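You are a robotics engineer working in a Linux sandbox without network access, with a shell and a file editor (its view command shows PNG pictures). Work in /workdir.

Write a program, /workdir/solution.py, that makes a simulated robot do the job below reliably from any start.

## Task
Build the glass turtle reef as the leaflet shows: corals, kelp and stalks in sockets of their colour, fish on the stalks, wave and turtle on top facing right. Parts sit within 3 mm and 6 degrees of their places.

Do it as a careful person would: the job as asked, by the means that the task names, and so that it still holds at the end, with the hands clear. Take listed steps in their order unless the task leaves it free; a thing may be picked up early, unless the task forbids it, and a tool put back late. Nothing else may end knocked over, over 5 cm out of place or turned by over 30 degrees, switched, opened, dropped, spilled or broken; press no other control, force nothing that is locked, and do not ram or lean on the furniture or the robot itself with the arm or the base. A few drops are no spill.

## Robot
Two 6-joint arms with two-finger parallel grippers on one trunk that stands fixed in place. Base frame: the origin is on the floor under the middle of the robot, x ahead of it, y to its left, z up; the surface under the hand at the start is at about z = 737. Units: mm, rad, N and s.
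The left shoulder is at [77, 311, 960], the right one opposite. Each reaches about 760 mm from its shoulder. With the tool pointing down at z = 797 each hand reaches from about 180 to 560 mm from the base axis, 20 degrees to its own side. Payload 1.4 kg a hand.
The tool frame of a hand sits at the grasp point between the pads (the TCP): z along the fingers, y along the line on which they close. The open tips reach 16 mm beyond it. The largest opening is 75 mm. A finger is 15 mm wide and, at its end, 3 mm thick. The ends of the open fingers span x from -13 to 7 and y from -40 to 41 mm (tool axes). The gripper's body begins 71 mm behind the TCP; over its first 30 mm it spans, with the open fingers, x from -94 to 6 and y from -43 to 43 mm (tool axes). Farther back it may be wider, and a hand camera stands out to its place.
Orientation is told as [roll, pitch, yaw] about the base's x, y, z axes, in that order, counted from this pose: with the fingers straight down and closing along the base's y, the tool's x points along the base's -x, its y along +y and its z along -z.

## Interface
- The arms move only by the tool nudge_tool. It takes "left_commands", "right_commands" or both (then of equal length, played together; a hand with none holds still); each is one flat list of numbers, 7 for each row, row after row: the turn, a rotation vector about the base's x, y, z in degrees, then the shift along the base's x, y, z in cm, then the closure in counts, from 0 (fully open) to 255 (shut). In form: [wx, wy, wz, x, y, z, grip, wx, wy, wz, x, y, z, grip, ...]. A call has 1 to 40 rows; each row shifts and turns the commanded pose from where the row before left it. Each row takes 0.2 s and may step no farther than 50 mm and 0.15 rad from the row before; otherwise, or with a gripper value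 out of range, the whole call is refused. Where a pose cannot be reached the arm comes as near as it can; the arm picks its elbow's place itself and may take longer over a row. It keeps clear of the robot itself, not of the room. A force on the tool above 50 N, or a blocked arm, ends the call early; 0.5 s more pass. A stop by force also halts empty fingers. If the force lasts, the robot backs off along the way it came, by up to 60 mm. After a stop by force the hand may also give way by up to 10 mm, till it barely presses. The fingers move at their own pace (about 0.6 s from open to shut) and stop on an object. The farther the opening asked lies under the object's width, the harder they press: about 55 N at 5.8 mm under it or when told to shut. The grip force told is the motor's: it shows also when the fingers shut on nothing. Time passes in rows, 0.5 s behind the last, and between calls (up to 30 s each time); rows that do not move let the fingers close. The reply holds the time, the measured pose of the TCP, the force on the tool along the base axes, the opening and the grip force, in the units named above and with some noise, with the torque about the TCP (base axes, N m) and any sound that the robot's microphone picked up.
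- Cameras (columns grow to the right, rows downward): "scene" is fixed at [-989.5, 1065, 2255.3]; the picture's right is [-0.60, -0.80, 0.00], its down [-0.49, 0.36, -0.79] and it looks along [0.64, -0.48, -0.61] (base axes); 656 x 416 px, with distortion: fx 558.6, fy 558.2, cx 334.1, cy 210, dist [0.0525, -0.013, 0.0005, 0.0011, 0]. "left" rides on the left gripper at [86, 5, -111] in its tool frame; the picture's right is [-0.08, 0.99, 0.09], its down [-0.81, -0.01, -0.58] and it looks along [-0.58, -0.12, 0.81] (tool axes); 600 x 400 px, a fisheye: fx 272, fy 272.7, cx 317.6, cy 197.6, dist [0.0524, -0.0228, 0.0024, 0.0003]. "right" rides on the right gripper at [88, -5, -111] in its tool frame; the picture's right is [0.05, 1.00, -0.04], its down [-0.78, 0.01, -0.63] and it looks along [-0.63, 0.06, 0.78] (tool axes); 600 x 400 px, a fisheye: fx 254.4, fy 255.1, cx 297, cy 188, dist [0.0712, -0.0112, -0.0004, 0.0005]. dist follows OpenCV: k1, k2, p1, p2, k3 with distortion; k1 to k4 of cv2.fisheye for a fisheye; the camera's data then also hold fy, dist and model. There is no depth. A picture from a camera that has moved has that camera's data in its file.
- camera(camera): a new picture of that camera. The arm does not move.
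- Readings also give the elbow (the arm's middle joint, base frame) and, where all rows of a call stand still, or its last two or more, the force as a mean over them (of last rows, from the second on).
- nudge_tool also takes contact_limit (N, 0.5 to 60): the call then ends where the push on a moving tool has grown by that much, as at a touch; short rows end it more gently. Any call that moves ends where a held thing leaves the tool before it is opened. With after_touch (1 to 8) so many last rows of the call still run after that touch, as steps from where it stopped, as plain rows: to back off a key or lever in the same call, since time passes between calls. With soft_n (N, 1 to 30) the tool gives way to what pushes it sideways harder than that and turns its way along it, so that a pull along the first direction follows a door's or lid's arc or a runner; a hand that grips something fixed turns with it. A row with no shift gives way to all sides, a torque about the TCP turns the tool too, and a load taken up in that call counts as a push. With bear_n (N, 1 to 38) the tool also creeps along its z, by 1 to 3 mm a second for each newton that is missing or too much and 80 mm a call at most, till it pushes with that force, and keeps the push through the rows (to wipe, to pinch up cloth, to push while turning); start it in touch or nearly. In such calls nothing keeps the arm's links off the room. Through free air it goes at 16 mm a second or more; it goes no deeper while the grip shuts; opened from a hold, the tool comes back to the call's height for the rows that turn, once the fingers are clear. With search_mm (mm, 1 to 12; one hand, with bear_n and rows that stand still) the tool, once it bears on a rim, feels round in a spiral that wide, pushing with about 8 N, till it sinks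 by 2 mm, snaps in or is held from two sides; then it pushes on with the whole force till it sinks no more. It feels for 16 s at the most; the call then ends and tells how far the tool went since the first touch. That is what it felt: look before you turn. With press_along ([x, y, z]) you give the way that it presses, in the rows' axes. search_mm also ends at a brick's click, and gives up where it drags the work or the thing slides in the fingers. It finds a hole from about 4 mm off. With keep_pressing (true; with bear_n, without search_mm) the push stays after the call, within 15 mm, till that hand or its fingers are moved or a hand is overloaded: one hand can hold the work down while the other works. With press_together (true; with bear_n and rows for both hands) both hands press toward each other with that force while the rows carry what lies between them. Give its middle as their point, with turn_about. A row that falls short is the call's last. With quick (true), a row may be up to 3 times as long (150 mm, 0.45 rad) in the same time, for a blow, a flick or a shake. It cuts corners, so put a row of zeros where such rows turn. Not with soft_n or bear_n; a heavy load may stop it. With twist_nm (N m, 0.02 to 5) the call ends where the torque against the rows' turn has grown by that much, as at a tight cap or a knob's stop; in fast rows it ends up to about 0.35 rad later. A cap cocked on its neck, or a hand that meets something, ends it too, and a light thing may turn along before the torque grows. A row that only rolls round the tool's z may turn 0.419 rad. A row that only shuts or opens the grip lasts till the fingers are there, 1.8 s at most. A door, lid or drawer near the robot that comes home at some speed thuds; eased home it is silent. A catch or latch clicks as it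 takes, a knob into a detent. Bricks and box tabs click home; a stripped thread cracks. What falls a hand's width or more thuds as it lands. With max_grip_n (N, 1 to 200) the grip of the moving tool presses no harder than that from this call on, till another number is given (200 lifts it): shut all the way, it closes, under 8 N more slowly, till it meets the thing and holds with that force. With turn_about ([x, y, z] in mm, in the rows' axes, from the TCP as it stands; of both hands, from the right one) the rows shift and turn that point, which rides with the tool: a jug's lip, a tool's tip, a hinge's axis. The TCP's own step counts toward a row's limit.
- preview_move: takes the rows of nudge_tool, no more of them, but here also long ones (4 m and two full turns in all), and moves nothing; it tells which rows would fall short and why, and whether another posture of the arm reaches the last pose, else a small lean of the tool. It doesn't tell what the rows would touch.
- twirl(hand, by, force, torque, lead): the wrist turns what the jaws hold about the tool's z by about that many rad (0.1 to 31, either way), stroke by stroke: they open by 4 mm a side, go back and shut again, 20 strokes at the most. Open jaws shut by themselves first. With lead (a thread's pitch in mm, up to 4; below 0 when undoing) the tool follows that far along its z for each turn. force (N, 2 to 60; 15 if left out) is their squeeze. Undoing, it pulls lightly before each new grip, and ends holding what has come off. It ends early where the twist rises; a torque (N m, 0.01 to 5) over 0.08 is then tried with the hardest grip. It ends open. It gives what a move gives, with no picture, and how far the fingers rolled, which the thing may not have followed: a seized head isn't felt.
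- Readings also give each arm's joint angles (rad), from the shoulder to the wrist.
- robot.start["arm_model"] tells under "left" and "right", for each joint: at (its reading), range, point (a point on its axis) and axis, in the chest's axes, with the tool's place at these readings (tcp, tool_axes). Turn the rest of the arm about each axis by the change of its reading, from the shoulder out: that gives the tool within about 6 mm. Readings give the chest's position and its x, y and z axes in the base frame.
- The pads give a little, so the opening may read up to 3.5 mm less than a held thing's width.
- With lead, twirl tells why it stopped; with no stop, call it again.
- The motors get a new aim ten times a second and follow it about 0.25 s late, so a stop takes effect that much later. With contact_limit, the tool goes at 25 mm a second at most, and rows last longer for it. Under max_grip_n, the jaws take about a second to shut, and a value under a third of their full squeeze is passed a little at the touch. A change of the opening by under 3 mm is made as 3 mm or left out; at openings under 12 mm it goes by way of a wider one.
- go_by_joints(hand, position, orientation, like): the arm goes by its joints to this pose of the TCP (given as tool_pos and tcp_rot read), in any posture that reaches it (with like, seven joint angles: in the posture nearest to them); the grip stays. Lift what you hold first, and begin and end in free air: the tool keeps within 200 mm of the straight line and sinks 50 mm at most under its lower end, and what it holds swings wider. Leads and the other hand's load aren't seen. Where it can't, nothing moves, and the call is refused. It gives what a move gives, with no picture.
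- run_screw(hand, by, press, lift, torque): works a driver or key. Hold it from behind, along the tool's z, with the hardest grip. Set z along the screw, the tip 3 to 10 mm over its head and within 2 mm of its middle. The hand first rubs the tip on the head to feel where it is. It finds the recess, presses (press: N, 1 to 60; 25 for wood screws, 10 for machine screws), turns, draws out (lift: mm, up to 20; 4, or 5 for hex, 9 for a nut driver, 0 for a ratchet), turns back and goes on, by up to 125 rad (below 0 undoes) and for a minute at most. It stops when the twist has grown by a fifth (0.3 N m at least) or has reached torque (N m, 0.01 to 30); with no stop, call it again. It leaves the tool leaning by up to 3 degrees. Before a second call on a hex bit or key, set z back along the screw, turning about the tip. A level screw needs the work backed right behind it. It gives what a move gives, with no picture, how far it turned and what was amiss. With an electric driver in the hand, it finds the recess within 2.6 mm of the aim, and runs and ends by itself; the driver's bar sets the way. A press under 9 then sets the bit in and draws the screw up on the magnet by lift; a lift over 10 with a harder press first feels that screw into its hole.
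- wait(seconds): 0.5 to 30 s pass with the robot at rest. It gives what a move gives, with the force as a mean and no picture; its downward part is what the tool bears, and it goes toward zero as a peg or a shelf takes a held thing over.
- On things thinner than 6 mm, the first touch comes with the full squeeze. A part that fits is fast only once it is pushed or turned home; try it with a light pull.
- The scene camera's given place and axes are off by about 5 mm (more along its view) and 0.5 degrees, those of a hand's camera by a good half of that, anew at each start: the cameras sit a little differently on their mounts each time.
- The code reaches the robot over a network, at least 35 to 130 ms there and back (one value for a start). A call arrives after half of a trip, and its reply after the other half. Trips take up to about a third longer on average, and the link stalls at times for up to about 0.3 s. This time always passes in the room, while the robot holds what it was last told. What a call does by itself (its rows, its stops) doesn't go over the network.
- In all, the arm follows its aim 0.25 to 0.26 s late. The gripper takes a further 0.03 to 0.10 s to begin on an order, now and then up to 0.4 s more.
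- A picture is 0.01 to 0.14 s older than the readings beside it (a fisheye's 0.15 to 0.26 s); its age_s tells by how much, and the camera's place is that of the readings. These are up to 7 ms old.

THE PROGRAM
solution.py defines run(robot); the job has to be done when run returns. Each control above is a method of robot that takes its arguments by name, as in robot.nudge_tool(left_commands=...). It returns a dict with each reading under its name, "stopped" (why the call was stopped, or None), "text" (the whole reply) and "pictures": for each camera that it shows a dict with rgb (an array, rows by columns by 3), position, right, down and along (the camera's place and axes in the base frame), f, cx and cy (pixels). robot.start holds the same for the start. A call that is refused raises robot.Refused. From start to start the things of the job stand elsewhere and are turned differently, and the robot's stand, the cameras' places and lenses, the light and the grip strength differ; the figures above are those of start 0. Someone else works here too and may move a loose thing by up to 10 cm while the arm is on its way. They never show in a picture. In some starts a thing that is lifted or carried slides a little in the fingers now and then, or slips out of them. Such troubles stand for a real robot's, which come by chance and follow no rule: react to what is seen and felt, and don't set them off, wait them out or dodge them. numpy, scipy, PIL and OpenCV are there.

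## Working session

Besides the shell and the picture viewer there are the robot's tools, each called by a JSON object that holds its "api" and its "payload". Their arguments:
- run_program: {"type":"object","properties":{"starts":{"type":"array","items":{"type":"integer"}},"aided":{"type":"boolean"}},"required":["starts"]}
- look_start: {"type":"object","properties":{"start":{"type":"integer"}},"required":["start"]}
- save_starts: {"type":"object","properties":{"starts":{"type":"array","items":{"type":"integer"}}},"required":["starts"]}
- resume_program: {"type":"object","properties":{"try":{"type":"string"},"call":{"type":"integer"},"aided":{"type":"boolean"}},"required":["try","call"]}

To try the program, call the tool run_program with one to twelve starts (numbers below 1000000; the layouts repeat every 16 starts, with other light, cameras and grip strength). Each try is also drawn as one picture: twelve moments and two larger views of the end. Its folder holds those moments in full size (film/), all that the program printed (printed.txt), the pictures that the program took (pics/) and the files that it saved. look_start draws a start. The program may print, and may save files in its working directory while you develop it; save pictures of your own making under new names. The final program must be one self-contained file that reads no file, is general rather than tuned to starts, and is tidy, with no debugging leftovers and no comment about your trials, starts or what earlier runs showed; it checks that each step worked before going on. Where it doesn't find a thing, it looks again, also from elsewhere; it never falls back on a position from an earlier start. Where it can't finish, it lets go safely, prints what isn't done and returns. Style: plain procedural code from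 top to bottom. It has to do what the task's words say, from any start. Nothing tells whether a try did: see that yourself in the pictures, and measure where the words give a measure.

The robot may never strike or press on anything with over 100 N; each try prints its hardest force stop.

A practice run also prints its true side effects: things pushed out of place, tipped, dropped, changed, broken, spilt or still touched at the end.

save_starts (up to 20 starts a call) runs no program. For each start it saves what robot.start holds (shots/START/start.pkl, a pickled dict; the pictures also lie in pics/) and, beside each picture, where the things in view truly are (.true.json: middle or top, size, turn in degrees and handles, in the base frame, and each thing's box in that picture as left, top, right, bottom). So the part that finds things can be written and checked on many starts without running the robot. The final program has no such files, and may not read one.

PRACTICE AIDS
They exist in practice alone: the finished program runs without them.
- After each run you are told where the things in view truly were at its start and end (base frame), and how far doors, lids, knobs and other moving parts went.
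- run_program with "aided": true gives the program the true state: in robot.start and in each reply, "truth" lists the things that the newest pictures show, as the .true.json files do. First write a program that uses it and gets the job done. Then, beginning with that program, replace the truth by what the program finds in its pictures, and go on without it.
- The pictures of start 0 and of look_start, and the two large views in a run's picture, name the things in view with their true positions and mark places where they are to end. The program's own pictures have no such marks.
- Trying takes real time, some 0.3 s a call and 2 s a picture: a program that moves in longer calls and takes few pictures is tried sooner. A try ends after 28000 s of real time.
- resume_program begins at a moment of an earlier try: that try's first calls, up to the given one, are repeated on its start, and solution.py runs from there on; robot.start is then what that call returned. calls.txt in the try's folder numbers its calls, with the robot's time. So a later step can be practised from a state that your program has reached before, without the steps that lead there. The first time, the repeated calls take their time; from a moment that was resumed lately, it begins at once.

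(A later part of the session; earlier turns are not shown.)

```bash
cd /workdir && cat src/j_handle.py src/z_run.py
```

```text
# ---------------------------------------------------------------- taking and setting down

HOVER = 12.0
# For each part: how many taps seek its opening, their spacing, and the circles in which it is stirred if it sticks.
SEEKING = dict(dict.fromkeys(PEGS, (5, 1.0, (2.5, 4))), fish=(7, 0.5, ()), wave=(8, 0.6, (1.5, 2)), turtle=(7, 0.55, (2, 3)))


def go_near(hand, tool, way, may_park=True):
    goal, room = motor_joints(hand, shifted(tool, way))
    return room > -0.01 and travel(hand, goal, may_park=may_park)


def draw_back(hand):
    """Opens the fingers a little and draws the hand back along them."""
    thing, ARM[hand]["held"] = ARM[hand]["held"], None
    if thing:
        thing["hand"] = None
    if ARM[hand]["grip"] == counts(0):
        grip(hand, max(opening(hand) + SPREAD, 17))
    glide(hand, shifted(tool_now(hand), -BACK_OFF * tool_now(hand)[:3, 2]), 7, 3)


def take(hand, thing, hold, width):
    """Takes a thing from where it rests, or from the other hand. True if this hand then holds it."""
    giver, tool = thing["hand"], thing["pose"] @ hold
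    way = -BACK_OFF * tool[:3, 2]
    ARM[hand]["grip"] = counts(width + SPREAD)
    if not go_near(hand, tool, way, not giver) or thing["pose"] is None or not (confirm(thing, [look(hand)]) or giver):
        return False
    change, tool = difference(thing["pose"] @ hold, tool), thing["pose"] @ hold
    if (np.linalg.norm(change[3:]) > 8 or np.linalg.norm(change[:3]) > 0.25
            or not in_reach(hand, line(ARM[hand]["command"], motor_pose(hand, tool), 12))):
        return False
    if np.linalg.norm(change[3:]) > 2 or np.linalg.norm(change[:3]) > 0.08:
        glide(hand, shifted(tool, way), rest=0)
    spot = apply(tool, PAD)
    if not (glide(hand, tool, 6, contact_limit=20) and settle(hand, tool, spot, 1.0) < 3 and thing["hand"] == giver):
        draw_back(hand)
        thing["vague"] = True
        return False
    grip(hand, 0, max_grip_n=15)
    note("TAKE", thing["kind"], hand, "gap %.1f of %.1f" % (opening(hand), width), "lean %.0f" % np.degrees(np.arccos(min(1, -tool[2, 2]))), apply(hold, PAD))  # DEV
    if abs(opening(hand) - width) > (5 if thing["kind"] == "wave" else 3.5) or thing["pose"] is None:
        grip(hand, max(opening(hand), width) + SPREAD)
        draw_back(hand)
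        thing["vague"] = True
        return False
    seat = inverse(tool_now(hand)) @ thing["pose"]
    seat[1, 3] -= apply(inverse(tool_now(hand)), spot)[1]
    if giver:
        ARM[giver]["held"] = None
    thing.update(hand=hand, seat=seat, width=opening(hand), goal=None)
    ARM[hand]["held"] = thing
    grip(hand, 0, max_grip_n=40)
    if giver:
        draw_back(giver)
    return thing["hand"] == hand


def lift(hand, thing):
    """Raises a thing; one that lies at or under the edge of the robot's platform is first drawn away from there."""
    for _ in range(9):
        if thing["hand"] and np.vstack(hulls_of(thing, inverse(board_from_base()) @ thing["pose"]))[:, 0].min() < PLATFORM[-1, 0] + 10:
            play(hand, [shifted(ARM[hand]["command"], (5, 0, 1))], 0)
    start = ARM[hand]["command"]
    free = shifted(start, EZ * (DEPTHS[thing["kind"]] + 5))
    play(hand, line(start, free, 4) + line(free, shifted(start, EZ * 32), 10))
    return thing["hand"] == hand


def measure_held(hand, thing, spot):
    """Finds how the thing sits in the fingers, with both hands' cameras. Gives the pictures if that worked."""
    views, wave, least = [look(hand)], thing["kind"] == "wave", LEAST_SHARE[thing["kind"]]
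    for last in (False, True):
        views += look_at(other_hand(hand), spot, 170 if wave else 120, views, thing, 0.5)
        if thing["hand"] != hand:
            return []
        pads, fits, slide = tool_now(hand) @ pose(None, PAD), [], np.clip(abs(opening(hand) - thing["width"]), 2, 8)
        for swing in (0, 0.25, -0.25, 0.5, -0.5, 0.8, -0.8):
            if not fits or last and fits[0][2] < least + 0.07:
                guess = swung(pads[:3, 3], pads[:3, 1] * swing) @ thing["pose"]
                fits.append(fit_thing(thing, guess, views, doubt_about(guess, pads, [0.06, 0.08, 0.05, slide, 0.6, slide])))
        place, doubt, share = max(fits, key=lambda fit: fit[2] + 0.08 * (fit is fits[0]))
        note("HELD" if last or share > least and doubt[3, 3] + doubt[4, 4] < 1 and not (wave or thing["misses"]) else "held", thing["kind"], len(views), "share %.2f" % share, "sd %.1f" % np.sqrt(doubt[3, 3] + doubt[4, 4]), difference(place, thing["pose"]) * [57, 57, 57, 1, 1, 1])  # DEV
        if share > least and (last or doubt[3, 3] + doubt[4, 4] < 1 and not (wave or thing["misses"])):
            thing.update(pose=place, seat=inverse(tool_now(hand)) @ place, width=opening(hand))
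            return views
    return []


def steer(hand, thing, spot):
    """Brings a held thing's foot down to a spot in short steps, each of which makes up for the joints' friction."""
    for k in range(9):
        if thing["hand"] != hand:
            return
        miss = spot - thing["pose"][:3, 3]
        if -0.7 < miss[2] < 1.2 and np.linalg.norm(miss[:2]) < 0.45 + 0.05 * k:
            return
        step = np.r_[np.clip(0.7 * miss[:2], -2, 2), max(miss[2], -1.5) * (not 0 < miss[2] < 1.2)]
        play(hand, [shifted(ARM[hand]["command"], step @ board_from_base(hand)[:3, :3])], 0)


def lower(hand, thing, entry):
    """Lowers a held thing step by step, stirring it where it sticks, till something bears it."""
    arm, stirs, floor = ARM[hand], list(SEEKING[thing["kind"]][2]), sunk(thing, entry)[2, 3]
    sag, load = arm["command"][2, 3] - read_pose(hand)[2, 3], JOB["reading"][hand + "_wrist_force"][2]
    while thing["hand"] == hand and thing["pose"][2, 3] > floor - 4:
        aim, height = arm["command"], thing["pose"][2, 3]
        push, force = read_pose(hand)[2, 3] + sag - aim[2, 3], JOB["reading"][hand + "_wrist_force"][2] - load
        if push < 7 and force < 4.5:
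            path = line(aim, shifted(aim, -EZ * np.clip(9 - push, 2, 4.5 if floor + 4 < height < entry[2, 3] - 2 else 3)), 1.8)
        elif stirs and floor + 2 < height < entry[2, 3] + (-1.5 if thing["kind"] == "wave" else 3):
            radius = stirs.pop(0)
            path = [shifted(aim, radius * turn(EZ * k * np.pi / 3)[0]) for k in range(7)] + [aim]
        else:
            break
        if not play(hand, path):
            break


def feel_in(hand, thing, entry):
    """Taps the thing's foot round the opening till it goes in, and pushes it on. True if it went in."""
    (taps, pitch, _), arm, depth = SEEKING[thing["kind"]], ARM[hand], DEPTHS[thing["kind"]] * size()
    first = JOB["random"].uniform(0, 2 * np.pi)
    glide(hand, shifted(entry, 6.5 * EZ) @ inverse(thing["seat"]), 3)
    for k in range(taps):
        steer(hand, thing, entry[:3, 3] + pitch * np.sqrt(k) * turn(EZ * (first + 2.4 * k))[0] + 1.5 * EZ)
        at = thing["hand"] and thing["pose"][:3, 3] - entry[:3, 3]  # DEV
        above = arm["command"]
        lower(hand, thing, entry)
        if thing["hand"] != hand:
            return False
        note("TAP", thing["kind"], k, at, thing["pose"][:3, 3] - entry[:3, 3], JOB["reading"][hand + "_wrist_force"])  # DEV
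        if 0.6 * depth < entry[2, 3] - thing["pose"][2, 3] < depth + 4:
            return True
        play(hand, line(arm["command"], shifted(above, 8 * EZ), 4) + [shifted(above, 5 * EZ), shifted(above, 3 * EZ)])
    play(hand, [shifted(arm["command"], HOVER * EZ)])
    return False


def put(hand, thing, place):
    """Sets a held thing into a socket, on a stalk or on a stand. True if it is seen to sit there."""
    entry = shifted(place, EZ * DEPTHS[thing["kind"]] * size())
    before = thing["seat"]
    if not go_near(hand, entry @ inverse(before), EZ * HOVER) or thing["hand"] != hand:
        return False
    views = measure_held(hand, thing, entry[:3, 3] + EZ * (HOVER + 40 * (thing["kind"] == "wave")))
    change = difference(inverse(thing["seat"]), inverse(before))
    if not views or np.linalg.norm(change[3:]) > 5 or np.linalg.norm(change[:3]) > 0.15:
        return False
    bearer, watchers = bearer_at(entry, thing), sorted({view["hand"] for view in views})
    if bearer and not confirm(bearer, views) or not feel_in(hand, thing, entry_on(bearer, entry) if bearer else entry):
        return False
    if bearer and thing["kind"] == "fish":
        return stand_upright(hand, thing, place, watchers)
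    play(hand, [read_pose(hand)])
    if thing["hand"] != hand:
        return False
    draw_back(hand)
    thing["pose"] = place
    return confirm(thing, [look(watcher) for watcher in watchers])


def stand_upright(hand, thing, place, watchers):
    """Lets go of a fish on its stalk. True if it is seen there afterwards.

    A fish is tail-heavy and tips its loose stalk. Rocking it forward first slides the stalk's foot back against
    the socket's wall, which then props it.
    """
    for angle in (0.12, 0.003):
        aim = swung(np.r_[place[:2, 3], BASE_TOP - DEPTHS["stalk"] / 2], place[:3, 1] * angle) @ place
        glide(hand, shifted(aim @ inverse(thing["seat"]), 1.5 * EZ), 1.5)
        settle(hand, aim @ inverse(thing["seat"]), aim[:3, 3], 0.8)
    views = [look(watcher) for watcher in watchers]
    if thing["hand"] == hand and confirm(thing, views):
        settle(hand, aim @ inverse(thing["seat"]), aim[:3, 3], 0.6)
    note("UPRIGHT", thing["pose"] is not None and difference(thing["pose"], place) * [57, 57, 57, 1, 1, 1])  # DEV
    draw_back(hand)
    return thing["pose"] is not None and confirm(thing, [look(watcher) for watcher in watchers])


def entry_on(bearer, entry):
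    """Where a fish goes on this stalk, or the turtle into this wave."""
    if bearer["kind"] == "wave":
        return bearer["pose"] @ pose(None, SADDLE * size())
    return pose(entry[:3, :3], apply(bearer["pose"], EZ * STALK_LENGTH * size()))


def bearer_at(entry, thing):
    """The stalk or the wave on which a thing is to sit, if any."""
    kind = dict(fish="stalk", turtle="wave").get(thing["kind"])
    return next((other for other in known_things() if other["kind"] == kind
                 and np.linalg.norm(other["pose"][:2, 3] - entry[:2, 3]) < 10), None)


def pass_over(thing, move):
    """Holds a thing out to the other hand, which takes it."""
    giver = thing["hand"]
    if go_near(giver, move["place"] @ inverse(thing["seat"]), 0 * EZ) and thing["hand"] == giver:
        return measure_held(giver, thing, middle_of(thing)) and take(move["hand"], thing, move["grip"], move["width"])
    return False


def set_down(hand, entry=None):
    """Lays what a hand holds on the mat, if it can in a place from which there is a way to the entry."""
    for _ in range(3):
        thing = ARM[hand]["held"]
        if not thing:
            break
        maps, h, options = obstacles(thing), HANDS.index(hand), []
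        for place in patches_for(thing):
            costs, tools = rate(thing, place, inverse(thing["seat"])[None], np.array([opening(hand)]), maps, loose=True)
            options += [(costs[h, 0], tools[h, 0], place)] * int(np.isfinite(costs[h, 0]))
        options.sort(key=lambda option: option[0])
        useful = (option for option in options[:15] if entry is None or np.isfinite(cost_from(thing, option[2], entry)))
        tool = next(useful, options[0])[1] if options else None
        if options and go_near(hand, tool, 20 * EZ) and thing["hand"] == hand:
            glide(hand, tool, 2, contact_limit=8)
            draw_back(hand)
            lose(thing)


# ---------------------------------------------------------------- the job

STEPS = leaflet()
SETBACKS = 5
TOLERANCE = np.array([3.0, np.radians(6)])


def entry_of(step):
    """Where the foot of this step's part enters."""
    return pose(STEPS[step][1][:3, :3], STEPS[step][1][:3, 3] * size())


def steps_left():
    return [step for step in range(len(STEPS)) if all(thing["goal"] != step for thing in JOB["things"])]


def misfit(thing, entry):
    """How far a thing is from sitting in this entry, in tolerances."""
    if thing["pose"] is None or thing["hand"]:
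        return np.inf
    miss = difference(thing["pose"], sunk(thing, entry))
    angle = np.arccos(min(thing["pose"][2, 2], 1)) if thing["kind"] in PEGS else np.linalg.norm(miss[:3])
    return max((np.linalg.norm(miss[3:]), angle) / TOLERANCE)


def make_move(thing, entry, move):
    """Makes the next move of a plan, and notes the tool's pose if it fails, so that the next plan tries another."""
    hand = move.get("hand", thing["hand"])
    tool = move.get("place", thing["pose"]) @ (move["grip"] if "grip" in move else inverse(thing["seat"]))
    if "place" in move:
        done = pass_over(thing, move) if "grip" in move else put(hand, thing, move["place"])
    elif thing["kind"] == "fish" and misfit(thing, entry) < 2.5 and thing["pose"][2, 3] < sunk(thing, entry)[2, 3] + 2.5:
        done = take(hand, thing, move["grip"], move["width"])
        if done:
            views = measure_held(hand, thing, middle_of(thing))
            done = stand_upright(hand, thing, sunk(thing, entry), [view["hand"] for view in views] or [hand])
    else:
        done = take(hand, thing, move["grip"], move["width"]) and lift(hand, thing)
    if not done:
        note("FAILED", thing["kind"], hand)  # DEV
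        thing["misses"] += 1
        JOB["failures"].append((hand, tool))


def bring(things, entry, may_clear=True):
    """Works till one of these like things is seen to sit in the entry. Gives that thing, or None."""
    before = steps_left()
    for attempt in range(24):
        if not find_lost() or steps_left() != before:
            break
        best = min(things, key=lambda thing: misfit(thing, entry))
        if misfit(best, entry) < min(0.72 + 0.025 * attempt, 1):
            return best
        choice = [thing for thing in things if thing["hand"] or misfit(thing, entry) < 5] or things
        cost, move, thing = min((next_move(thing, entry) + (thing,) for thing in choice), key=lambda plan: plan[0])
        note("PLAN", JOB.get("step"), thing["kind"], "%.1f" % cost, thing["pose"][:3, 3], move and [move.get("hand"), move.get("width"), move.get("final"), move["place"][:3, 3] if "place" in move else ""])  # DEV
        checkpoint()  # DEV
        if thing["vague"] and not thing["hand"]:
            inspect(thing)
        elif np.isfinite(cost):
            make_move(thing, entry, move)
        elif thing["hand"]:
            set_down(thing["hand"], entry)
        elif may_clear and clear_round(thing, entry):
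            continue
        elif move:
            make_move(thing, entry, move)
        else:
            inspect(choice[attempt % len(choice)])
    return None


def clear_round(thing, entry):
    """Brings a loose part that keeps the hands from this thing to a stand. True if that worked."""
    loose = [other for other in known_things(thing) if other["goal"] is None]
    for other in sorted(loose, key=lambda other: np.linalg.norm(middle_of(other) - middle_of(thing)))[:3]:
        where = other["pose"]
        for stand in sorted(stands_for(other), key=lambda stand: -np.linalg.norm(stand[:3, 3] - middle_of(thing)))[:2]:
            other["pose"] = sunk(other, stand)
            helps = np.isfinite(next_move(thing, entry)[0])
            other["pose"] = where
            if helps and np.isfinite(next_move(other, stand)[0]):
                return bring([other], stand, False) is not None
    return False


def build_in(step):
    """Does one step of the leaflet. True if its part then sits in its place."""
    JOB["step"] = step  # DEV
    for hand in HANDS:
        if ARM[hand]["held"] and ARM[hand]["held"]["kind"] != STEPS[step][0]:
            set_down(hand)
    spare = [thing for thing in JOB["things"] if thing["kind"] == STEPS[step][0] and thing["goal"] is None]
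    thing = bring(spare, entry_of(step))
    if thing:
        thing["goal"] = step
    note("STEP", step, thing is not None)  # DEV
    return thing is not None


def check_reef():
    """Looks at the reef from all round; a part that no longer sits in its place counts as not built in.

    A fish or a turtle in its place vouches for the stalk or the wave under it.
    """
    views, vouched = [], []
    for hand, side in zip(HANDS, (1, -1)):
        park(other_hand(hand))
        for spot in ((0, 80 * side, 50), (60, 0, 60), (-20, 20 * side, 90)):
            views += look_at(hand, spot, 200, views[-1:], slope=0.7)
    for thing in known_things()[::-1]:
        step = thing["goal"]
        if views and step not in vouched and confirm(thing, views) and misfit(thing, entry_of(step)) > 0.9:
            inspect(thing)
            thing["goal"] = step if misfit(thing, entry_of(step)) < 1 else None
        bearer = bearer_at(entry_of(step), thing)
        if bearer and thing["goal"] is not None:
            vouched.append(bearer["goal"])
    return not steps_left()


def run(robot):
    begin(robot)
    try:
        views = find_board()
        if not views:
            print("Not done: the kit's board was not found.")
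            return
        views = look_round(views)
        learn_colours(views)
        find_things(views)
        for _ in range(SETBACKS):
            while steps_left() and build_in(steps_left()[0]):
                pass
            if not steps_left() and check_reef():
                break
        for hand in HANDS:
            set_down(hand)
            park(hand)
    except robot.Refused as refusal:
        print("The robot refused a move:", refusal)
    missing = [STEPS[step][0] for step in steps_left()]
    print("Not done, or not seen in place: " + ", ".join(missing) if missing else "The reef is built.")
    note("END", missing)  # DEV
```

```bash
cd /workdir && cat src/b_kit.py src/b_parts.py src/c_state.py; cat dev/st | head -40
```

```text
# ---------------------------------------------------------------- the kit
# Board frame: origin on the mat under the middle between the racks, x away from the robot, y to its left.
# These are the kit's proportions; its size and place are measured at each start.

COLOURS = dict(mat=(81, 80, 80), table=(168, 165, 162), wood=(188, 142, 96), sand=(226, 214, 188),
               label=(212, 203, 178), hole=(60, 45, 30), gold=(150, 102, 36), teal=(72, 178, 170),
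               orange=(222, 130, 76), green=(78, 147, 66), purple=(145, 87, 172), pink=(222, 118, 164),
               yellow=(230, 205, 82))
SOCKETS = np.array([
    (67.30, 0.83), (63.37, 32.97), (51.00, 63.77), (28.33, 87.49), (-3.67, 93.43),
    (-31.61, 76.34), (-48.42, 48.64), (-56.41, 16.35), (-56.29, -17.18), (-48.15, -49.25),
    (-31.16, -76.80), (-3.15, -93.54), (28.86, -87.22), (51.25, -63.17), (63.54, -32.33)])
RINGS = "teal orange green purple teal orange pink yellow yellow pink purple teal orange green purple".split()
RACK_HOLES = np.array([(x, y) for x in (-66.0, 0.0, 66.0) for y in (-265, -215, -165, 165, 215, 265)])
RACK_TOP, BASE_TOP, TABLE_TOP = 17.1, 19.6, -9.5
RACK_ENTRIES, SOCKET_ENTRIES = np.insert(RACK_HOLES, 2, RACK_TOP, 1), np.insert(SOCKETS, 2, BASE_TOP, 1)
MAT = (-197.8, 103.9, -292.4, 292.6)
RACKS = [(-80.9, 81.6, 150.0, 280.4), (-80.9, 81.6, -280.4, -150.0)]
MOUND_SLOT = np.array([5.0, 0.0, 40.2])
WAVE_STAND = np.array([-146.05, 80.25, 18.9])
TURTLE_STAND = np.array([-146.0, -70.6, 18.9])
FISH_STANDS = np.array([(-136.3, y, 7.4) for y in (250.3, 179.2, -189.8)])
LEAFLET_FOOT, LEAFLET_HEIGHT = 108.0, 240.0
BASE_RADII = np.array([77.3, 109.5])
CLEATS = [(-79.3, 0.0, 180.0), (-57.5, 81.5, 145.0), (5.0, 115.5, 90.0), (67.5, 81.5, 35.0),
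          (-57.5, -81.5, -145.0), (5.0, -115.5, -90.0), (67.5, -81.5, -35.0)]
CLEAT_SIZE = (5.5, 11.3, 7.5)


def board_edges():
    """Points on the board's sharp edges: place, outward direction, inner and outer colour, strictness."""
    rows = []

    def oval(middle, radii, count, inner, outer, strict):
        for a in np.arange(count) * 2 * np.pi / count:
            way = np.array([np.cos(a), np.sin(a)])
            rows.append(np.r_[middle + np.r_[way * radii, 0], unit(way / radii), 0,
                              COLOURS[inner], COLOURS[outer], strict])

    def frame(middle, half, gap, inner, outer, strict, yaw=0.0):
        axes = turn(EZ * np.radians(yaw)).T
        for k in (0, 1):
            count = max(2, round(2 * half[1 - k] / gap) - 1)
            for side in (-1, 1):
                for along in np.linspace(-1, 1, count + 2)[1:-1]:
                    rows.append(np.r_[middle + axes[k] * side * half[k] + axes[1 - k] * along * half[1 - k],
                                      axes[k] * side, COLOURS[inner], COLOURS[outer], strict])

    def slab(box, z, *look):
        frame(np.array([sum(box[:2]) / 2, sum(box[2:]) / 2, z]), ((box[1] - box[0]) / 2, (box[3] - box[2]) / 2), *look)

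    for place, colour in zip(SOCKETS, RINGS):
        oval(np.r_[place, BASE_TOP], 10.66, 20, colour, "sand", 0.8)
    oval(np.r_[MOUND_SLOT[:2], BASE_TOP], BASE_RADII, 64, "sand", "mat", 0.1)
    for rack in RACKS:
        slab(rack, RACK_TOP, 6, "wood", "mat", 0.2)
    slab(MAT, 0, 9, "mat", "table", 0.2)
    slab((-195.5, -180.0, 198.1, 284.1), 0, 6, "label", "mat", 0.7)
    slab((-43.9, -34.5, -13.3, 13.3), BASE_TOP, 4, "gold", "sand", 0.7)
    frame(WAVE_STAND, (18.8, 17.1), 5, "wood", "mat", 0.2)
    frame(WAVE_STAND, (7.85, 5.0), 3, "hole", "wood", 0.2)
    frame(MOUND_SLOT, (7.57, 4.71), 3, "hole", "sand", 0.6)
    return np.array(rows)


EDGES = board_edges()


# ---------------------------------------------------------------- the parts
# Each part is a few convex pieces in a frame of its own: origin at its foot, z up, x the way it faces.
# A piece has a colour and a weight that tells how closely it follows the true outline.

WOOD_HUE = 33
# For each colour: its usual hue and saturation, how far a pixel's hue may be off, and the least share of that saturation.
HUES = dict(red=(8, 0.6, 12, 0.72), orange=(21, 0.7, 11, 0.72), yellow=(45, 0.68, 12, 0.72), green=(100, 0.52, 32, 0.48),
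            teal=(158, 0.35, 32, 0.33), purple=(294, 0.42, 38, 0.48), pink=(-10, 0.45, 23, 0.38))
BALL = 1.02 * np.array([(np.sqrt(1 - z * z) * np.cos(2.4 * k), np.sqrt(1 - z * z) * np.sin(2.4 * k), z)
                        for k, z in enumerate(np.linspace(-0.99, 0.99, 90))])


def box_corners(low, high):
    return np.array([(x, y, z) for x in (low[0], high[0]) for y in (low[1], high[1]) for z in (low[2], high[2])], float)


def block(x, y, bottom, top):
    return box_corners((-x, -y, bottom), (x, y, top))


def drum(*rims):
    """A round body through these rims: radius (or the two radii of an oval) and height."""
    angles = np.arange(20) * np.pi / 10
    return np.vstack([np.c_[np.c_[np.cos(angles), np.sin(angles)] * r, np.full(20, z)] for r, z in rims])


def egg(*middle_and_radii):
    return BALL * middle_and_radii[3:] + middle_and_radii[:3]


def limb(*eggs):
    return [np.r_[egg(*a), egg(*b)] for a, b in zip(eggs, eggs[1:])]


def pieces(colour, weight, *bodies):
    return [dict(hull=body[ConvexHull(body).vertices], colour=colour, weight=weight) for body in bodies]


def coral(colour, weight, *crown):
    return (pieces(colour, 1, drum((3.8, 0), (3.8, 12.6)), drum((8.4, 12.6), (8.4, 20)))
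            + pieces(colour, weight, *crown))


def turtle():
    flippers = (limb((16.1, 16.4, 20.8, 4.2, 4.2, 2.7), (17.3, 27.2, 19.8, 5.4, 5.4, 2.1),
                     (12, 37.9, 18.6, 4.8, 4.8, 1), (0, 46.6, 16.2, 1.2, 1.2, 0.7))
                + limb((-18.9, 12.9, 19.1, 5.1, 5.1, 1.6), (-27.7, 19.6, 16.4, 2, 2, 0.8)))
    return pieces("green", 1, block(5.2, 3.6, 0, 12), block(9, 8, 12, 15), egg(0.2, 0, 22.4, 23.1, 18, 8.2),
                  egg(28.8, 0, 25.4, 8.8, 5.4, 5.8), *flippers, *(flipper * (1, -1, 1) for flipper in flippers))


def fish():
    tail = np.r_[box_corners((-14.5, -1.5, 14.6), (-14, 1.5, 18.6)), box_corners((-19.2, -1, 11.3), (-19, 1, 21.7))]
    return pieces("red", 1, drum((7.1, 0), (7.1, 9.1)), egg(0, 0, 16.6, 14.5, 7.4, 8), tail)


def wave():
    sections = ((-1.1, 23.6, 8.8, 10.6), (-6.2, 34.6, 10.3, 15), (-12.4, 49.9, 8.5, 20), (-14.7, 63.9, 6.6, 22.4),
                (-11.1, 76.3, 6.4, 22.9), (-2.8, 88, 4.5, 23.4), (7.5, 93.8, 4.3, 22.2), (24.6, 95.1, 3.7, 20.3),
                (33.7, 89.3, 4, 17), (38.5, 81.4, 3.2, 15.4), (35.4, 68.6, 1.6, 9.6), (25.5, 68.3, 1, 2.7))
    ribs = [np.r_[egg(x, half - r, z, r, r, r), egg(x, r - half, z, r, r, r)] for x, z, r, half in sections]
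    body = [np.r_[a, b] for a, b in zip(ribs, ribs[1:])]
    return (pieces("glass", 1, block(4.2, 7.3, 0, 15.6), block(10.6, 11.6, 15.6, 22.2), *body[:7])
            + pieces("glass", 0.4, *body[7:]) + pieces("white", 0, block(10.6, 9.4, -17, 0) + SADDLE))


def saddle_creases():
    """Points on the edges of the wave's white saddle: place, direction and the normals of the two faces."""
    rows = []
    for k in range(4):
        out, along = turn(EZ * k * np.pi / 2).T[:2]
        for half, side in (((10.6, 9.4, 0), out), ((5.4, 3.8, 0), EZ)):
            for t in np.linspace(-0.85, 0.85, int(1.5 * half[0])):
                rows.append(np.r_[SADDLE + (out + t * along) * half, along, EZ, side])
        rows += [np.r_[SADDLE + (out + along) * (10.6, 9.4, 0) - EZ * down, EZ, out, along] for down in range(1, 11)]
    return np.array(rows)


STALK_LENGTH = 62.4
SADDLE = np.array([3.75, 0.0, 111.3])
CREASES = saddle_creases()
SHAPES = dict(
    anemone=coral("pink", 0.1, drum((6.5, 20), (10.5, 37), (6, 42))),
    brain=coral("yellow", 1, egg(0, 0, 27.7, 11.1, 11.1, 10.6)),
    staghorn=coral("orange", 0, drum((3, 20), (9.9, 42), (4, 48.2))),
    sponge=coral("purple", 0.1, drum((8, 20), (8.8, 39), (6, 46.5))),
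    kelp=coral("green", 0.05, drum((3, 20), (7, 35), (7, 52), (3, 68.7))),
    stalk=pieces("teal", 1, drum((3.78, 0), (3.78, STALK_LENGTH))),
    fish=fish(), wave=wave(), turtle=turtle())
PEGS = ("anemone", "brain", "staghorn", "sponge", "stalk", "kelp")


def core_points(shape):
    """Points well inside a part's coloured pieces."""
    random, points = np.random.default_rng(0), []
    for piece in shape:
        if piece["colour"] == shape[0]["colour"]:
            hull, middle = piece["hull"], piece["hull"].mean(0)
            ends = random.choice(hull, (2, int(np.sqrt(ConvexHull(hull).area))))
            mixed = ends[0] + (ends[1] - ends[0]) * random.uniform(0, 0.5, (ends.shape[1], 1))
            inset = np.clip(1 - 4.5 / np.ptp(hull, axis=0), 0.3, 0.9) if piece["weight"] == 1 else (0.4, 0.4, 0.9)
            points.append(middle + (mixed - middle) * inset)
    return random.permutation(np.vstack(points))[:110]


CORES = {kind: core_points(shape) for kind, shape in SHAPES.items()}
FIXTURES = ([box_corners((x0, y0, 0), (x1, y1, z)) for (x0, x1, y0, y1), z in zip([MAT] + RACKS, (0, RACK_TOP, RACK_TOP))]
            + [drum((r, z)) + EX * MOUND_SLOT[0] for r, z in ((BASE_RADII + 1, BASE_TOP), (35, 28), (30, 35), (25, MOUND_SLOT[2]))]
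            + [apply(pose(turn(EZ * np.radians(yaw)), (x, y, 0)), block(*CLEAT_SIZE[:2], 0, CLEAT_SIZE[2])) for x, y, yaw in CLEATS]
            + [block(18.8, 17.1, 0, 0) + WAVE_STAND, block(12.5, 13.5, 0, 0) + TURTLE_STAND]
            + [drum((r, z)) + place for place in FISH_STANDS for r, z in ((10.5, 0), (3.6, 7.3))])
DEPTHS = dict(dict.fromkeys(PEGS, 12.6), stalk=14.0, fish=9.0, wave=15.6, turtle=12.0)


def leaflet():
    """The leaflet's steps in their order: each part, and where its foot enters and which way it faces."""
    pegs = [(kind, pose(None, SOCKET_ENTRIES[k])) for kind in PEGS for k in np.argsort(-SOCKETS[:, 0])
            if RINGS[k] == SHAPES[kind][0]["colour"]]
    top = BASE_TOP - DEPTHS["stalk"] + STALK_LENGTH
    fishes = [("fish", pose(turn(EZ * np.radians(yaw)), np.r_[SOCKETS[k], top])) for k, yaw in ((0, 90), (4, 180), (11, 0))]
    mound = pose(turn(-EZ * np.pi / 2), MOUND_SLOT)
    return pegs + fishes + [("wave", mound), ("turtle", mound @ pose(None, SADDLE - EZ * DEPTHS["wave"]))]


# ---------------------------------------------------------------- where the hands truly are
# The readings come from the motors. Every hand picture of the board tells the camera's true pose, and all
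# of them together tell the board's place and size and each arm's joint zeros, footing and camera seat.

JOB = {}
ARM = {}
PLAY = np.radians([0.07, 0.0, 0.0, 0.0, 0.06, 0.05])
ARM_SPREAD = np.r_[np.radians([0.5, 0.5, 0.6, 2.5, 2.5, 3.0]), np.radians([0.3, 1.0, 0.3]), 5, 4, 5,
                   np.radians([0.25] * 3), 2.5, 2.5, 2.5]
SLOT = {"left": slice(5, 23), "right": slice(23, 41)}


def read_pose(hand):
    reading = JOB["reading"]
    return pose(Rotation.from_euler("xyz", reading[hand + "_tcp_rot"]).as_matrix() @ DOWN, reading[hand + "_tool_pos"])


def other_hand(hand):
    return HANDS[hand == HANDS[0]]


def opening(hand):
    return JOB["reading"][hand + "_opening"]


def size():
    return JOB["fit"][4]


def begin(robot):
    usual = np.r_[470.0, 0.0, 755.0, 0.0, 1.0, np.zeros(36)]
    JOB.update(robot=robot, reading=robot.start, fit=usual.copy(), usual=usual, sightings=[],
               failures=[], hues=dict(HUES), random=np.random.default_rng(0),
               things=[dict(kind=kind, pose=None, hand=None, spot=None, goal=None, vague=False, misses=0)
                       for kind, _ in leaflet()],
               spread=np.r_[300.0, 300.0, 20.0, 1.0, 0.04, ARM_SPREAD, ARM_SPREAD])
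    for hand in HANDS:
        now, lens = read_pose(hand), robot.start["pictures"][hand]
        pixels = np.indices(lens["rgb"].shape[:2])[::-1].transpose(1, 2, 0)
        ARM[hand] = dict(command=now, grip=0, slack=np.zeros(6), held=None, last=None, colours=dict(mat=[], sand=[], wood=[]),
                         seat=inverse(now) @ camera_pose(lens), lens=lens, rays=rays(lens, pixels))


def board_from_base(hand=None, fit=None):
    fit = JOB["fit"] if fit is None else fit
    footing = nudged(np.eye(4), fit[SLOT[hand]][6:12]) if hand else np.eye(4)
    return footing @ inverse(pose(turn(EZ * fit[3]), fit[:3]))


def camera_seat(hand, fit=None):
    return nudged(ARM[hand]["seat"], (JOB["fit"] if fit is None else fit)[SLOT[hand]][12:18])


def joint_errors(hand, q, fit=None):
    """What the joints' zeros and the sag under the arm's weight add to their readings."""
    slope = q[..., 1] + q[..., 2] + q[..., 3]
    sag = np.zeros(np.shape(q))
    sag[..., 1] = 0.005 * np.sin(q[..., 1])
    sag[..., 3] = 0.011 * np.sin(slope) * np.cos(q[..., 4])
    sag[..., 4] = 0.003 * np.cos(slope) * np.sin(q[..., 4])
    return sag + (JOB["fit"] if fit is None else fit)[SLOT[hand]][:6]


def true_pose(hand, q, fit=None):
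    return board_from_base(hand, fit) @ arm_chain(hand, q + joint_errors(hand, q, fit))[-1]


def motor_joints(hand, tools):
    """Joint readings that bring the tool to poses on the board, and the room left in the joints' ranges."""
    q = arm_joints(hand, inverse(board_from_base(hand)) @ tools)[0]
    q = q - joint_errors(hand, q)
    return q, np.minimum(q - JOINT_LOW, JOINT_HIGH - q).min(-1)


def local_error(hand, tool):
    """What the last picture showed beyond the fit, fading with the way from there."""
    if ARM[hand]["last"] is None:
        return np.zeros(6)
    there, error = ARM[hand]["last"]
    way = difference(tool, there)
    return error * np.exp(-(np.linalg.norm(way[3:]) / 120) ** 2 - (np.linalg.norm(way[:3]) / 0.6) ** 2)


def tool_now(hand):
    tool = true_pose(hand, arm_joints(hand, read_pose(hand))[0] + ARM[hand]["slack"])
    return nudged(tool, local_error(hand, tool))


def wobble(hand, q):
    """The covariance of what the fit can't foretell of a camera's pose."""
    camera = true_pose(hand, q) @ camera_seat(hand)
    steps = np.array([difference(true_pose(hand, q + e) @ camera_seat(hand), camera)
                      for e in np.diag(np.radians([0.07, 0.05, 0.05, 0.07, 0.07, 0.08]))])
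    return steps.T @ steps + np.diag([0.0006] * 3 + [0.25] * 3) ** 2


def sighting_error(sighting, fit):
    seen = pose(sighting["camera"][:3, :3], sighting["camera"][:3, 3] * fit[4] / sighting["size"])
    return difference(true_pose(sighting["hand"], sighting["q"], fit) @ camera_seat(sighting["hand"], fit), seen)


def sighting_slopes(sighting):
    slopes, error = np.zeros((6, 41)), sighting_error(sighting, JOB["fit"])
    for k in [*range(5), *range(41)[SLOT[sighting["hand"]]]]:
        slopes[:, k] = (sighting_error(sighting, JOB["fit"] + 1e-5 * np.eye(41)[k]) - error) / 1e-5
    return slopes


def refit():
    few = len(JOB["sightings"]) < 12
    for _ in range(3 if few else 1):
        stiffness = np.diag(JOB["spread"] ** -2.0)
        pull = stiffness @ (JOB["fit"] - JOB["usual"])
        for sighting in JOB["sightings"]:
            if few or "slopes" not in sighting:
                sighting["slopes"] = sighting_slopes(sighting)
            error = sighting_error(sighting, JOB["fit"])
            weight = sighting["weight"] / (1 if few else 1 + error @ sighting["weight"] @ error / 30)
            stiffness += sighting["slopes"].T @ weight @ sighting["slopes"]
            pull += sighting["slopes"].T @ weight @ error
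        JOB["doubt"] = np.linalg.inv(stiffness)
        JOB["fit"] = JOB["fit"] - JOB["doubt"] @ pull
#!/usr/bin/env python3
# one word per step: step@firstcall:events  (T take, t bad take, H held, h bad held, number taps, c failed confirm, S search, D dropped, X stopped, I inf plan, r no route)
import sys,re
for d in sys.argv[1:]:
    out=[]; cur=''; c0=0; taps=0; kind=''
    for l in open(d+'/notes.txt'):
        m=re.match(r'\[(\d+)\] +(\w+) ?(.*)',l)
        if not m: 
            if 'Error' in l: out.append(l.strip()[:100])
            continue
        c,e,r=m.groups(); ch=''
        if e=='TAP': taps+=1; continue
        if e=='TAKE':
            g,w=map(float,re.search(r'gap (\S+) of (\S+)',r).groups()); ch='T' if abs(g-w)<3.5 else 't'
        elif e=='HELD': ch='H' if float(re.search(r'share (\S+)',r)[1])>=.25 else 'h'
        elif e=='CONFIRM': ch='' if float(re.search(r'share (\S+)',r)[1])>.25 else 'c'
        elif e=='search': ch='S' if float(re.search(r'share (\S+)',r)[1])>.25 else 's'
        elif e=='DROPPED': ch='D'
        elif e=='PLAN': kind=r.split()[1][:4]; ch='I' if ' inf ' in r else ''
        elif e=='route' and ' inf ' in r: ch='r'
        elif e=='move' and re.search('[a-z]{4} [a-z]{2}',r.split('gap')[1]): ch='X'
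        elif e=='real' or e=='CUT': out.append(cur+' '+e+' '+r)
        if (ch or e=='STEP') and taps: cur+=str(taps); taps=0
        cur+=ch
        if e=='STEP':
            cur=re.sub(r'(.{1,3}?)\1{3,}',lambda m:'(%s)x%d'%(m[1],len(m[0])//len(m[1])),cur)
            out.append('.' if cur=='TH1' and 'True' in r else '%s%s@%s:%s%s'%(r.split()[0],kind,c0,cur,'' if 'True' in r else '=FAIL')); cur=''; c0=c
    print(d.split('/')[-1],' '.join(out))
```

```bash
cd /workdir; ls runs/025_start165 runs/025_start165/film | head -40; dev/ev runs/025_start170 | sed -n '/fish/,$p' | head -120 | cut -c1-220
```

```text
runs/025_start165:
calls.txt
ck
film
film.png
notes.txt
pics
printed.txt
rec.pkl
solution.py

runs/025_start165/film:
00_0s.png
01_55s.png
02_142s.png
03_221s.png
04_431s.png
05_672s.png
06_928s.png
07_1151s.png
08_1582s.png
09_1958s.png
10_2543s.png
11_2725s.png
[586] PLAN 15 fish 8.9 [-144.78 188.89 8.38] ['left', 15.370000000000001, None, '']
[591] CONFIRM fish 1 share 0.82 [-1.09 -2. -0.33 -0.14 0.29 1.23]
[596] TAKE fish left gap 15.4 of 15.4 lean 2 [-0. 0. 14.84]
[598] PLAN 15 fish 8.5 [-143.97 189.5 39.54] [None, None, None, ([-144.27, 189.69, 7.83])]
[604] HELD fish 2 share 0.68 sd 0.5 [0.76 2.22 0.48 1.27 0.41 -0.4]
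[614] TAP fish 0 [-0.36 0.16 1.19] [0.03 0.16 -8.72] [2.2, -0.4, 8.2]
[619] CONFIRM fish 2 share 0.90 [0.15 -0.38 -0.16 -0.42 -0.08 0.24]
[619] PLAN 15 fish 4.1 [-144.7 189.61 8.08] ['right', 35.510000000000005, None, '']
[624] CONFIRM fish 1 share 0.85 [-0.12 1.04 1.9 0.06 -0.01 0.23]
[629] TAKE fish right gap 35.5 of 35.5 lean 45 [-2.44 -0. 16.96]
[631] PLAN 15 fish 1.7 [-145.63 188.66 34.81] [None, None, True, ([71.24, 0.88, 62.46])]
[637] HELD fish 2 share 0.92 sd 0.4 [1.89 0.44 0.29 2. 0.67 3.67]
[637] CONFIRM stalk 2 share 0.86 [-0.2 0.43 -0.54 0.14 0.06 -0.35]
[650] TAP fish 0 [-0.37 -0.25 1.28] [4.96 1.45 -11.01] [1.1, 2.1, 3.8]
[660] CONFIRM fish 2 share 0.87 [-0.45 0.53 0.85 -0.83 -0. -0.43]
[663] UPRIGHT [0.29 1.1 1.52 -0.01 -0.03 -0.31]
[667] CONFIRM fish 2 share 0.92 [5.01 0.25 -7.64 -0.87 -2.44 0.48]
[667] PLAN 15 fish 4.8 [70.36 -1.59 62.62] ['right', 35.510000000000005, None, '']
[671] CONFIRM fish 1 share 0.83 [1.59 0.06 -1.48 0.47 0.23 -0.31]
[676] TAKE fish right gap 35.2 of 35.5 lean 44 [-2.44 -0. 16.96]
[681] HELD fish 2 share 0.89 sd 0.7 [1.75 -0.55 0.82 1.05 1.12 -0.71]
[689] CONFIRM fish 2 share 0.84 [-0.15 0.29 0.45 0.05 -0.58 0.11]
[693] UPRIGHT [0.79 -0.22 1.08 -0.57 -0.07 -0.05]
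[697] CONFIRM fish 2 share 0.89 [4.49 -0.29 4.8 1.56 -0.42 0.15]
[697] PLAN 15 fish 4.2 [72.23 0.39 62.55] ['right', 35.510000000000005, None, '']
[702] CONFIRM fish 1 share 0.87 [1.46 0.23 -0.57 0.56 0.63 -0.07]
[709] TAKE fish right gap 19.5 of 35.5 lean 46 [-2.44 -0. 16.96]
[711] FAILED fish right
[711] PLAN 15 fish 7.9 [72.79 1.02 62.49] ['right', 35.510000000000005, None, '']
[721] CONFIRM fish 3 share 0.60 [0.21 -2. 35.74 2.12 -1.07 0.62]
[721] search fish [106.26 31.23 37.47] share 0.24 [110.83 26.64 28.13] up [-0.07 0.18 0.98] x [0.82 -0.55 0.16]
[721] PLAN 15 fish 6.4 [74.91 -0.06 63.11] ['right', 35.510000000000005, None, '']
[726] CONFIRM fish 1 share 0.67 [-0.46 0.43 -1.26 1.12 1.11 -0.25]
[733] TAKE fish right gap 19.2 of 35.5 lean 47 [-2.44 0. 16.96]
[735] FAILED fish right
[735] PLAN 15 fish 8.4 [76.03 1.06 62.86] ['right', 35.510000000000005, None, '']
[744] CONFIRM fish 3 share 0.43 [2.96 -0.22 25.1 -1. 2.25 0.64]
[744] PLAN 15 fish 9.8 [-144.25 263.44 8.13] ['left', 15.370000000000001, None, '']
[748] CONFIRM fish 1 share 0.95 [-1.45 -0.1 -1.35 -0.19 0.26 -0.99]
[753] TAKE fish left gap 15.4 of 15.4 lean 2 [-0. -0. 14.84]
[755] PLAN 15 fish 9.4 [-144.33 263.25 37.64] [None, None, None, ([-144.32, 265.02, 7.84])]
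[761] HELD fish 2 share 0.91 sd 0.4 [0.02 0.12 -0.05 -0.45 -0.48 0.98]
[772] TAP fish 0 [0.16 0.51 1.97] [-0.42 -0.2 -9.68] [1.1, 0.7, 14.7]
[777] CONFIRM fish 2 share 0.84 [-0.97 -0.55 -0.43 -0.08 0.21 -0.66]
[777] PLAN 15 fish 5.0 [-144.4 265.23 7.17] ['left', 35.510000000000005, None, '']
[780] CONFIRM fish 1 share 0.91 [1.86 -1.98 6.61 -0.54 -0.5 0.42]
[785] TAKE fish left gap 35.5 of 35.5 lean 46 [-2.44 0. 16.96]
[787] PLAN 15 fish 2.5 [-144.72 264.15 39.61] [None, None, True, ([71.24, 0.88, 62.45])]
[799] HELD fish 2 share 0.92 sd 0.5 [-1.3 0.82 -0.21 0.07 0.2 -1.51]
[799] CONFIRM stalk 2 share 0.97 [-3.05 4.39 -0.52 -0.06 -0.14 0.26]
[811] TAP fish 0 [1.57 1.59 10.31] [2.56 0.95 8.66] [0.4, 0.6, 10.4]
[825] TAP fish 1 [1.71 -1.84 3.34] [5.68 -3.49 -0.05] [-2.6, -0.5, 23.6]
[838] TAP fish 2 [-0.06 -0.22 1.31] [3.77 -2.92 -0.2] [-3.3, 2.2, 23.6]
[848] TAP fish 3 [0.87 0.66 1.] [6.85 -2.69 -1.54] [-3.4, 1.3, 24.0]
[855] TAP fish 4 [0.22 -0.55 1.38] [6. -3.49 -1.11] [-1.5, 0.5, 23.0]
[863] TAP fish 5 [-1.15 0.55 1.42] [1.88 -0.5 -1.33] [-3.4, 2.1, 23.2]
[871] TAP fish 6 [0.86 -0. 1.17] [6.12 -2.74 -3.1] [-5.8, 1.3, 22.5]
[873] FAILED fish left
[873] PLAN 15 fish 4.5 [72.57 5.63 77.15] [None, None, True, ([71.24, 0.88, 62.46])]
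[884] HELD fish 3 share 0.91 sd 0.7 [4.29 -2.29 -0.75 3.75 1.21 2.08]
[884] CONFIRM stalk 3 share 0.92 [-2.02 3.62 -0.18 0.02 -0.18 0.15]
[898] move left 4 at [42.31 9. 44.28] lag [14.79 2.47 24.61] 5.7 F [-4.2, 1.4, 0.2] gap 5.1 0.1 stopped in row 4 (left hand): the held thing left the 
[898] TAP fish 0 [1.54 -1.5 2.16] [-31.52 5. -49.34] [-4.2, 1.4, 0.2]
[899] DROPPED fish [49.51 11.67 22.49]
[899] FAILED fish left
[913] search fish [-19.59 50.95 27.68] share 0.79 [-27.46 41.16 28.63] up [0.47 0.88 -0.04] x [0.88 -0.47 -0.]
[913] PLAN 15 fish 11.9 [-143.3 -199.01 7.98] ['right', 15.370000000000001, None, '']
[917] CONFIRM fish 1 share 0.86 [1. -1.58 0.69 -0.47 -0.16 0.78]
[923] TAKE fish right gap 15.4 of 15.4 lean 2 [0. 0. 14.84]
[925] PLAN 15 fish 10.7 [-143.11 -198.93 39.83] [None, None, None, ([-144.3 , -200.94, 7.83])]
[931] HELD fish 2 share 0.91 sd 0.4 [2.5 -0.8 -1.45 0.17 0.68 0.04]
[940] TAP fish 0 [-0.21 0.21 1.5] [0.35 0.11 -9.88] [2.2, 2.6, 10.5]
[945] CONFIRM fish 2 share 0.78 [-2.58 0.71 -1.54 0.24 1.02 -0.02]
[945] PLAN 15 fish 6.3 [-144.05 -199.91 7.82] ['right', 35.510000000000005, None, '']
[950] CONFIRM fish 1 share 0.89 [0.57 -0.79 -2.56 0.22 0.22 0.31]
[956] TAKE fish right gap 35.5 of 35.5 lean 46 [-2.44 0. 16.96]
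[958] PLAN 15 fish 2.5 [-143.49 -199.25 38.9] [None, None, True, ([71.24, 0.88, 62.46])]
[965] HELD fish 2 share 0.83 sd 0.4 [1.28 0.71 0.83 -0.25 0.44 0.56]
[965] CONFIRM stalk 2 share 0.62 [2.94 -3.18 -1.59 -0.11 -0.15 0.16]
[979] TAP fish 0 [0.78 1.47 13.1] [5.47 2.52 10.06] [-0.2, 0.2, 10.0]
[993] TAP fish 1 [0.59 1.53 10.63] [3.89 2.82 8.15] [-1.7, -0.5, 11.7]
[1004] TAP fish 2 [1.95 1.05 8.35] [2.58 1.17 7.49] [-2.0, 0.9, 11.5]
[1018] TAP fish 3 [-0. 0.18 2.23] [4.12 5.93 -1.34] [-2.1, 3.1, 19.9]
[1027] TAP fish 4 [-0.25 1.11 1.06] [5.82 3.28 -1.3] [-3.9, 2.2, 21.9]
[1035] TAP fish 5 [0.47 -0.78 0.82] [4.57 0.88 -0.82] [-2.6, 3.3, 19.6]
[1046] TAP fish 6 [-0.98 -0.33 1.31] [4.95 1.43 -0.9] [-2.4, 2.7, 20.1]
[1048] FAILED fish right
[1048] PLAN 15 fish 4.5 [68.57 0.05 78.59] [None, None, True, ([71.24, 0.88, 62.46])]
[1053] FAILED fish right
[1053] PLAN 15 fish 6.5 [21.84 -29.76 38.39] [None, None, True, ([71.24, 0.88, 62.46])]
[1063] HELD fish 3 share 0.92 sd 0.4 [-0.1 -0.32 0.14 -0.39 0.32 0.74]
[1063] CONFIRM stalk 3 share 0.68 [4.67 -9.78 -1.19 -0.33 0.1 -0.34]
[1079] TAP fish 0 [7.06 0.67 10.43] [8.84 -3.37 -5.36] [-1.2, -1.1, 12.1]
[1092] TAP fish 1 [-0.59 -0.98 1.15] [5.52 2.97 -0.45] [-1.3, -1.0, 3.5]
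[1100] TAP fish 2 [-0.85 0.28 1.08] [5.32 4.94 -0.48] [-0.5, -0.6, 2.8]
[1108] TAP fish 3 [0.9 -0.04 1.82] [6.33 3.39 -0.58] [-3.4, -1.9, 4.0]
[1120] TAP fish 4 [-0.75 0.36 1.47] [5.05 4. -0.64] [0.8, -0.7, 4.0]
[1131] TAP fish 5 [0.42 0.35 1.86] [5.05 3.27 -0.46] [-0.2, -0.3, 4.3]
[1140] TAP fish 6 [0.19 -0.75 1.26] [8.19 3.5 -0.9] [-1.6, -1.0, 5.4]
[1142] FAILED fish right
[1142] PLAN 15 fish 8.9 [65.64 -4.22 82.41] [None, None, True, ([71.24, 0.88, 62.46])]
[1151] HELD fish 3 share 0.88 sd 0.6 [-0.39 -0.28 0.55 0.36 -0.47 -0.17]
[1151] CONFIRM stalk 3 share 0.84 [-2.62 3.19 1.39 -0.04 -0.14 0.11]
[1167] TAP fish 0 [-1.34 -0.52 0.2] [2.39 1.37 -11.13] [-2.3, -1.6, 2.4]
[1177] CONFIRM fish 2 share 0.60 [-0.14 0.11 -0.47 0.01 -0. 0.27]
[1179] UPRIGHT [0.94 -0.37 -0.03 0.49 -0.08 -0.24]
[1183] CONFIRM fish 2 share 0.90 [0.6 0.15 -1.1 -1.27 -2.11 0.91]
[1183] STEP 15 True
[1183] PLAN 16 fish 4.8 [75.03 3.31 63.5] ['right', 35.510000000000005, None, '']
[1188] CONFIRM fish 1 share 0.00 [0. 0. 0. 0. 0. 0.]
[1191] CONFIRM fish 2 share 0.00 [0. 0. 0. 0. 0. 0.]
[1191] FAILED fish right
[1207] search fish [38.28 49.75 30.54] share 0.72 [56.78 54.62 27.96] up [-0.7 -0.71 0.06] x [0.71 -0.7 0.03]
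[1207] PLAN 16 fish inf [56.78 54.62 27.96] None
[1216] CONFIRM fish 3 share 0.64 [1.85 -0.57 0.5 -0.1 0.65 0.07]
[1216] search fish [40.11 49.64 29.19] share 0.69 [56.53 55.32 28.37] up [-0.7 -0.71 -0.03] x [0.71 -0.7 -0.02]
[1216] PLAN 16 fish inf [56.68 55.26 28.03] None
[1226] CONFIRM fish 3 share 0.72 [0.98 0.24 -0.5 -0.36 -0.54 0.1]
[1226] search fish [39.17 45.03 27.62] share 0.70 [56.33 54.7 28.14] up [-0.71 -0.71 0.02] x [0.71 -0.71 0.]
[1226] PLAN 16 fish inf [56.33 54.72 28.13] None
```

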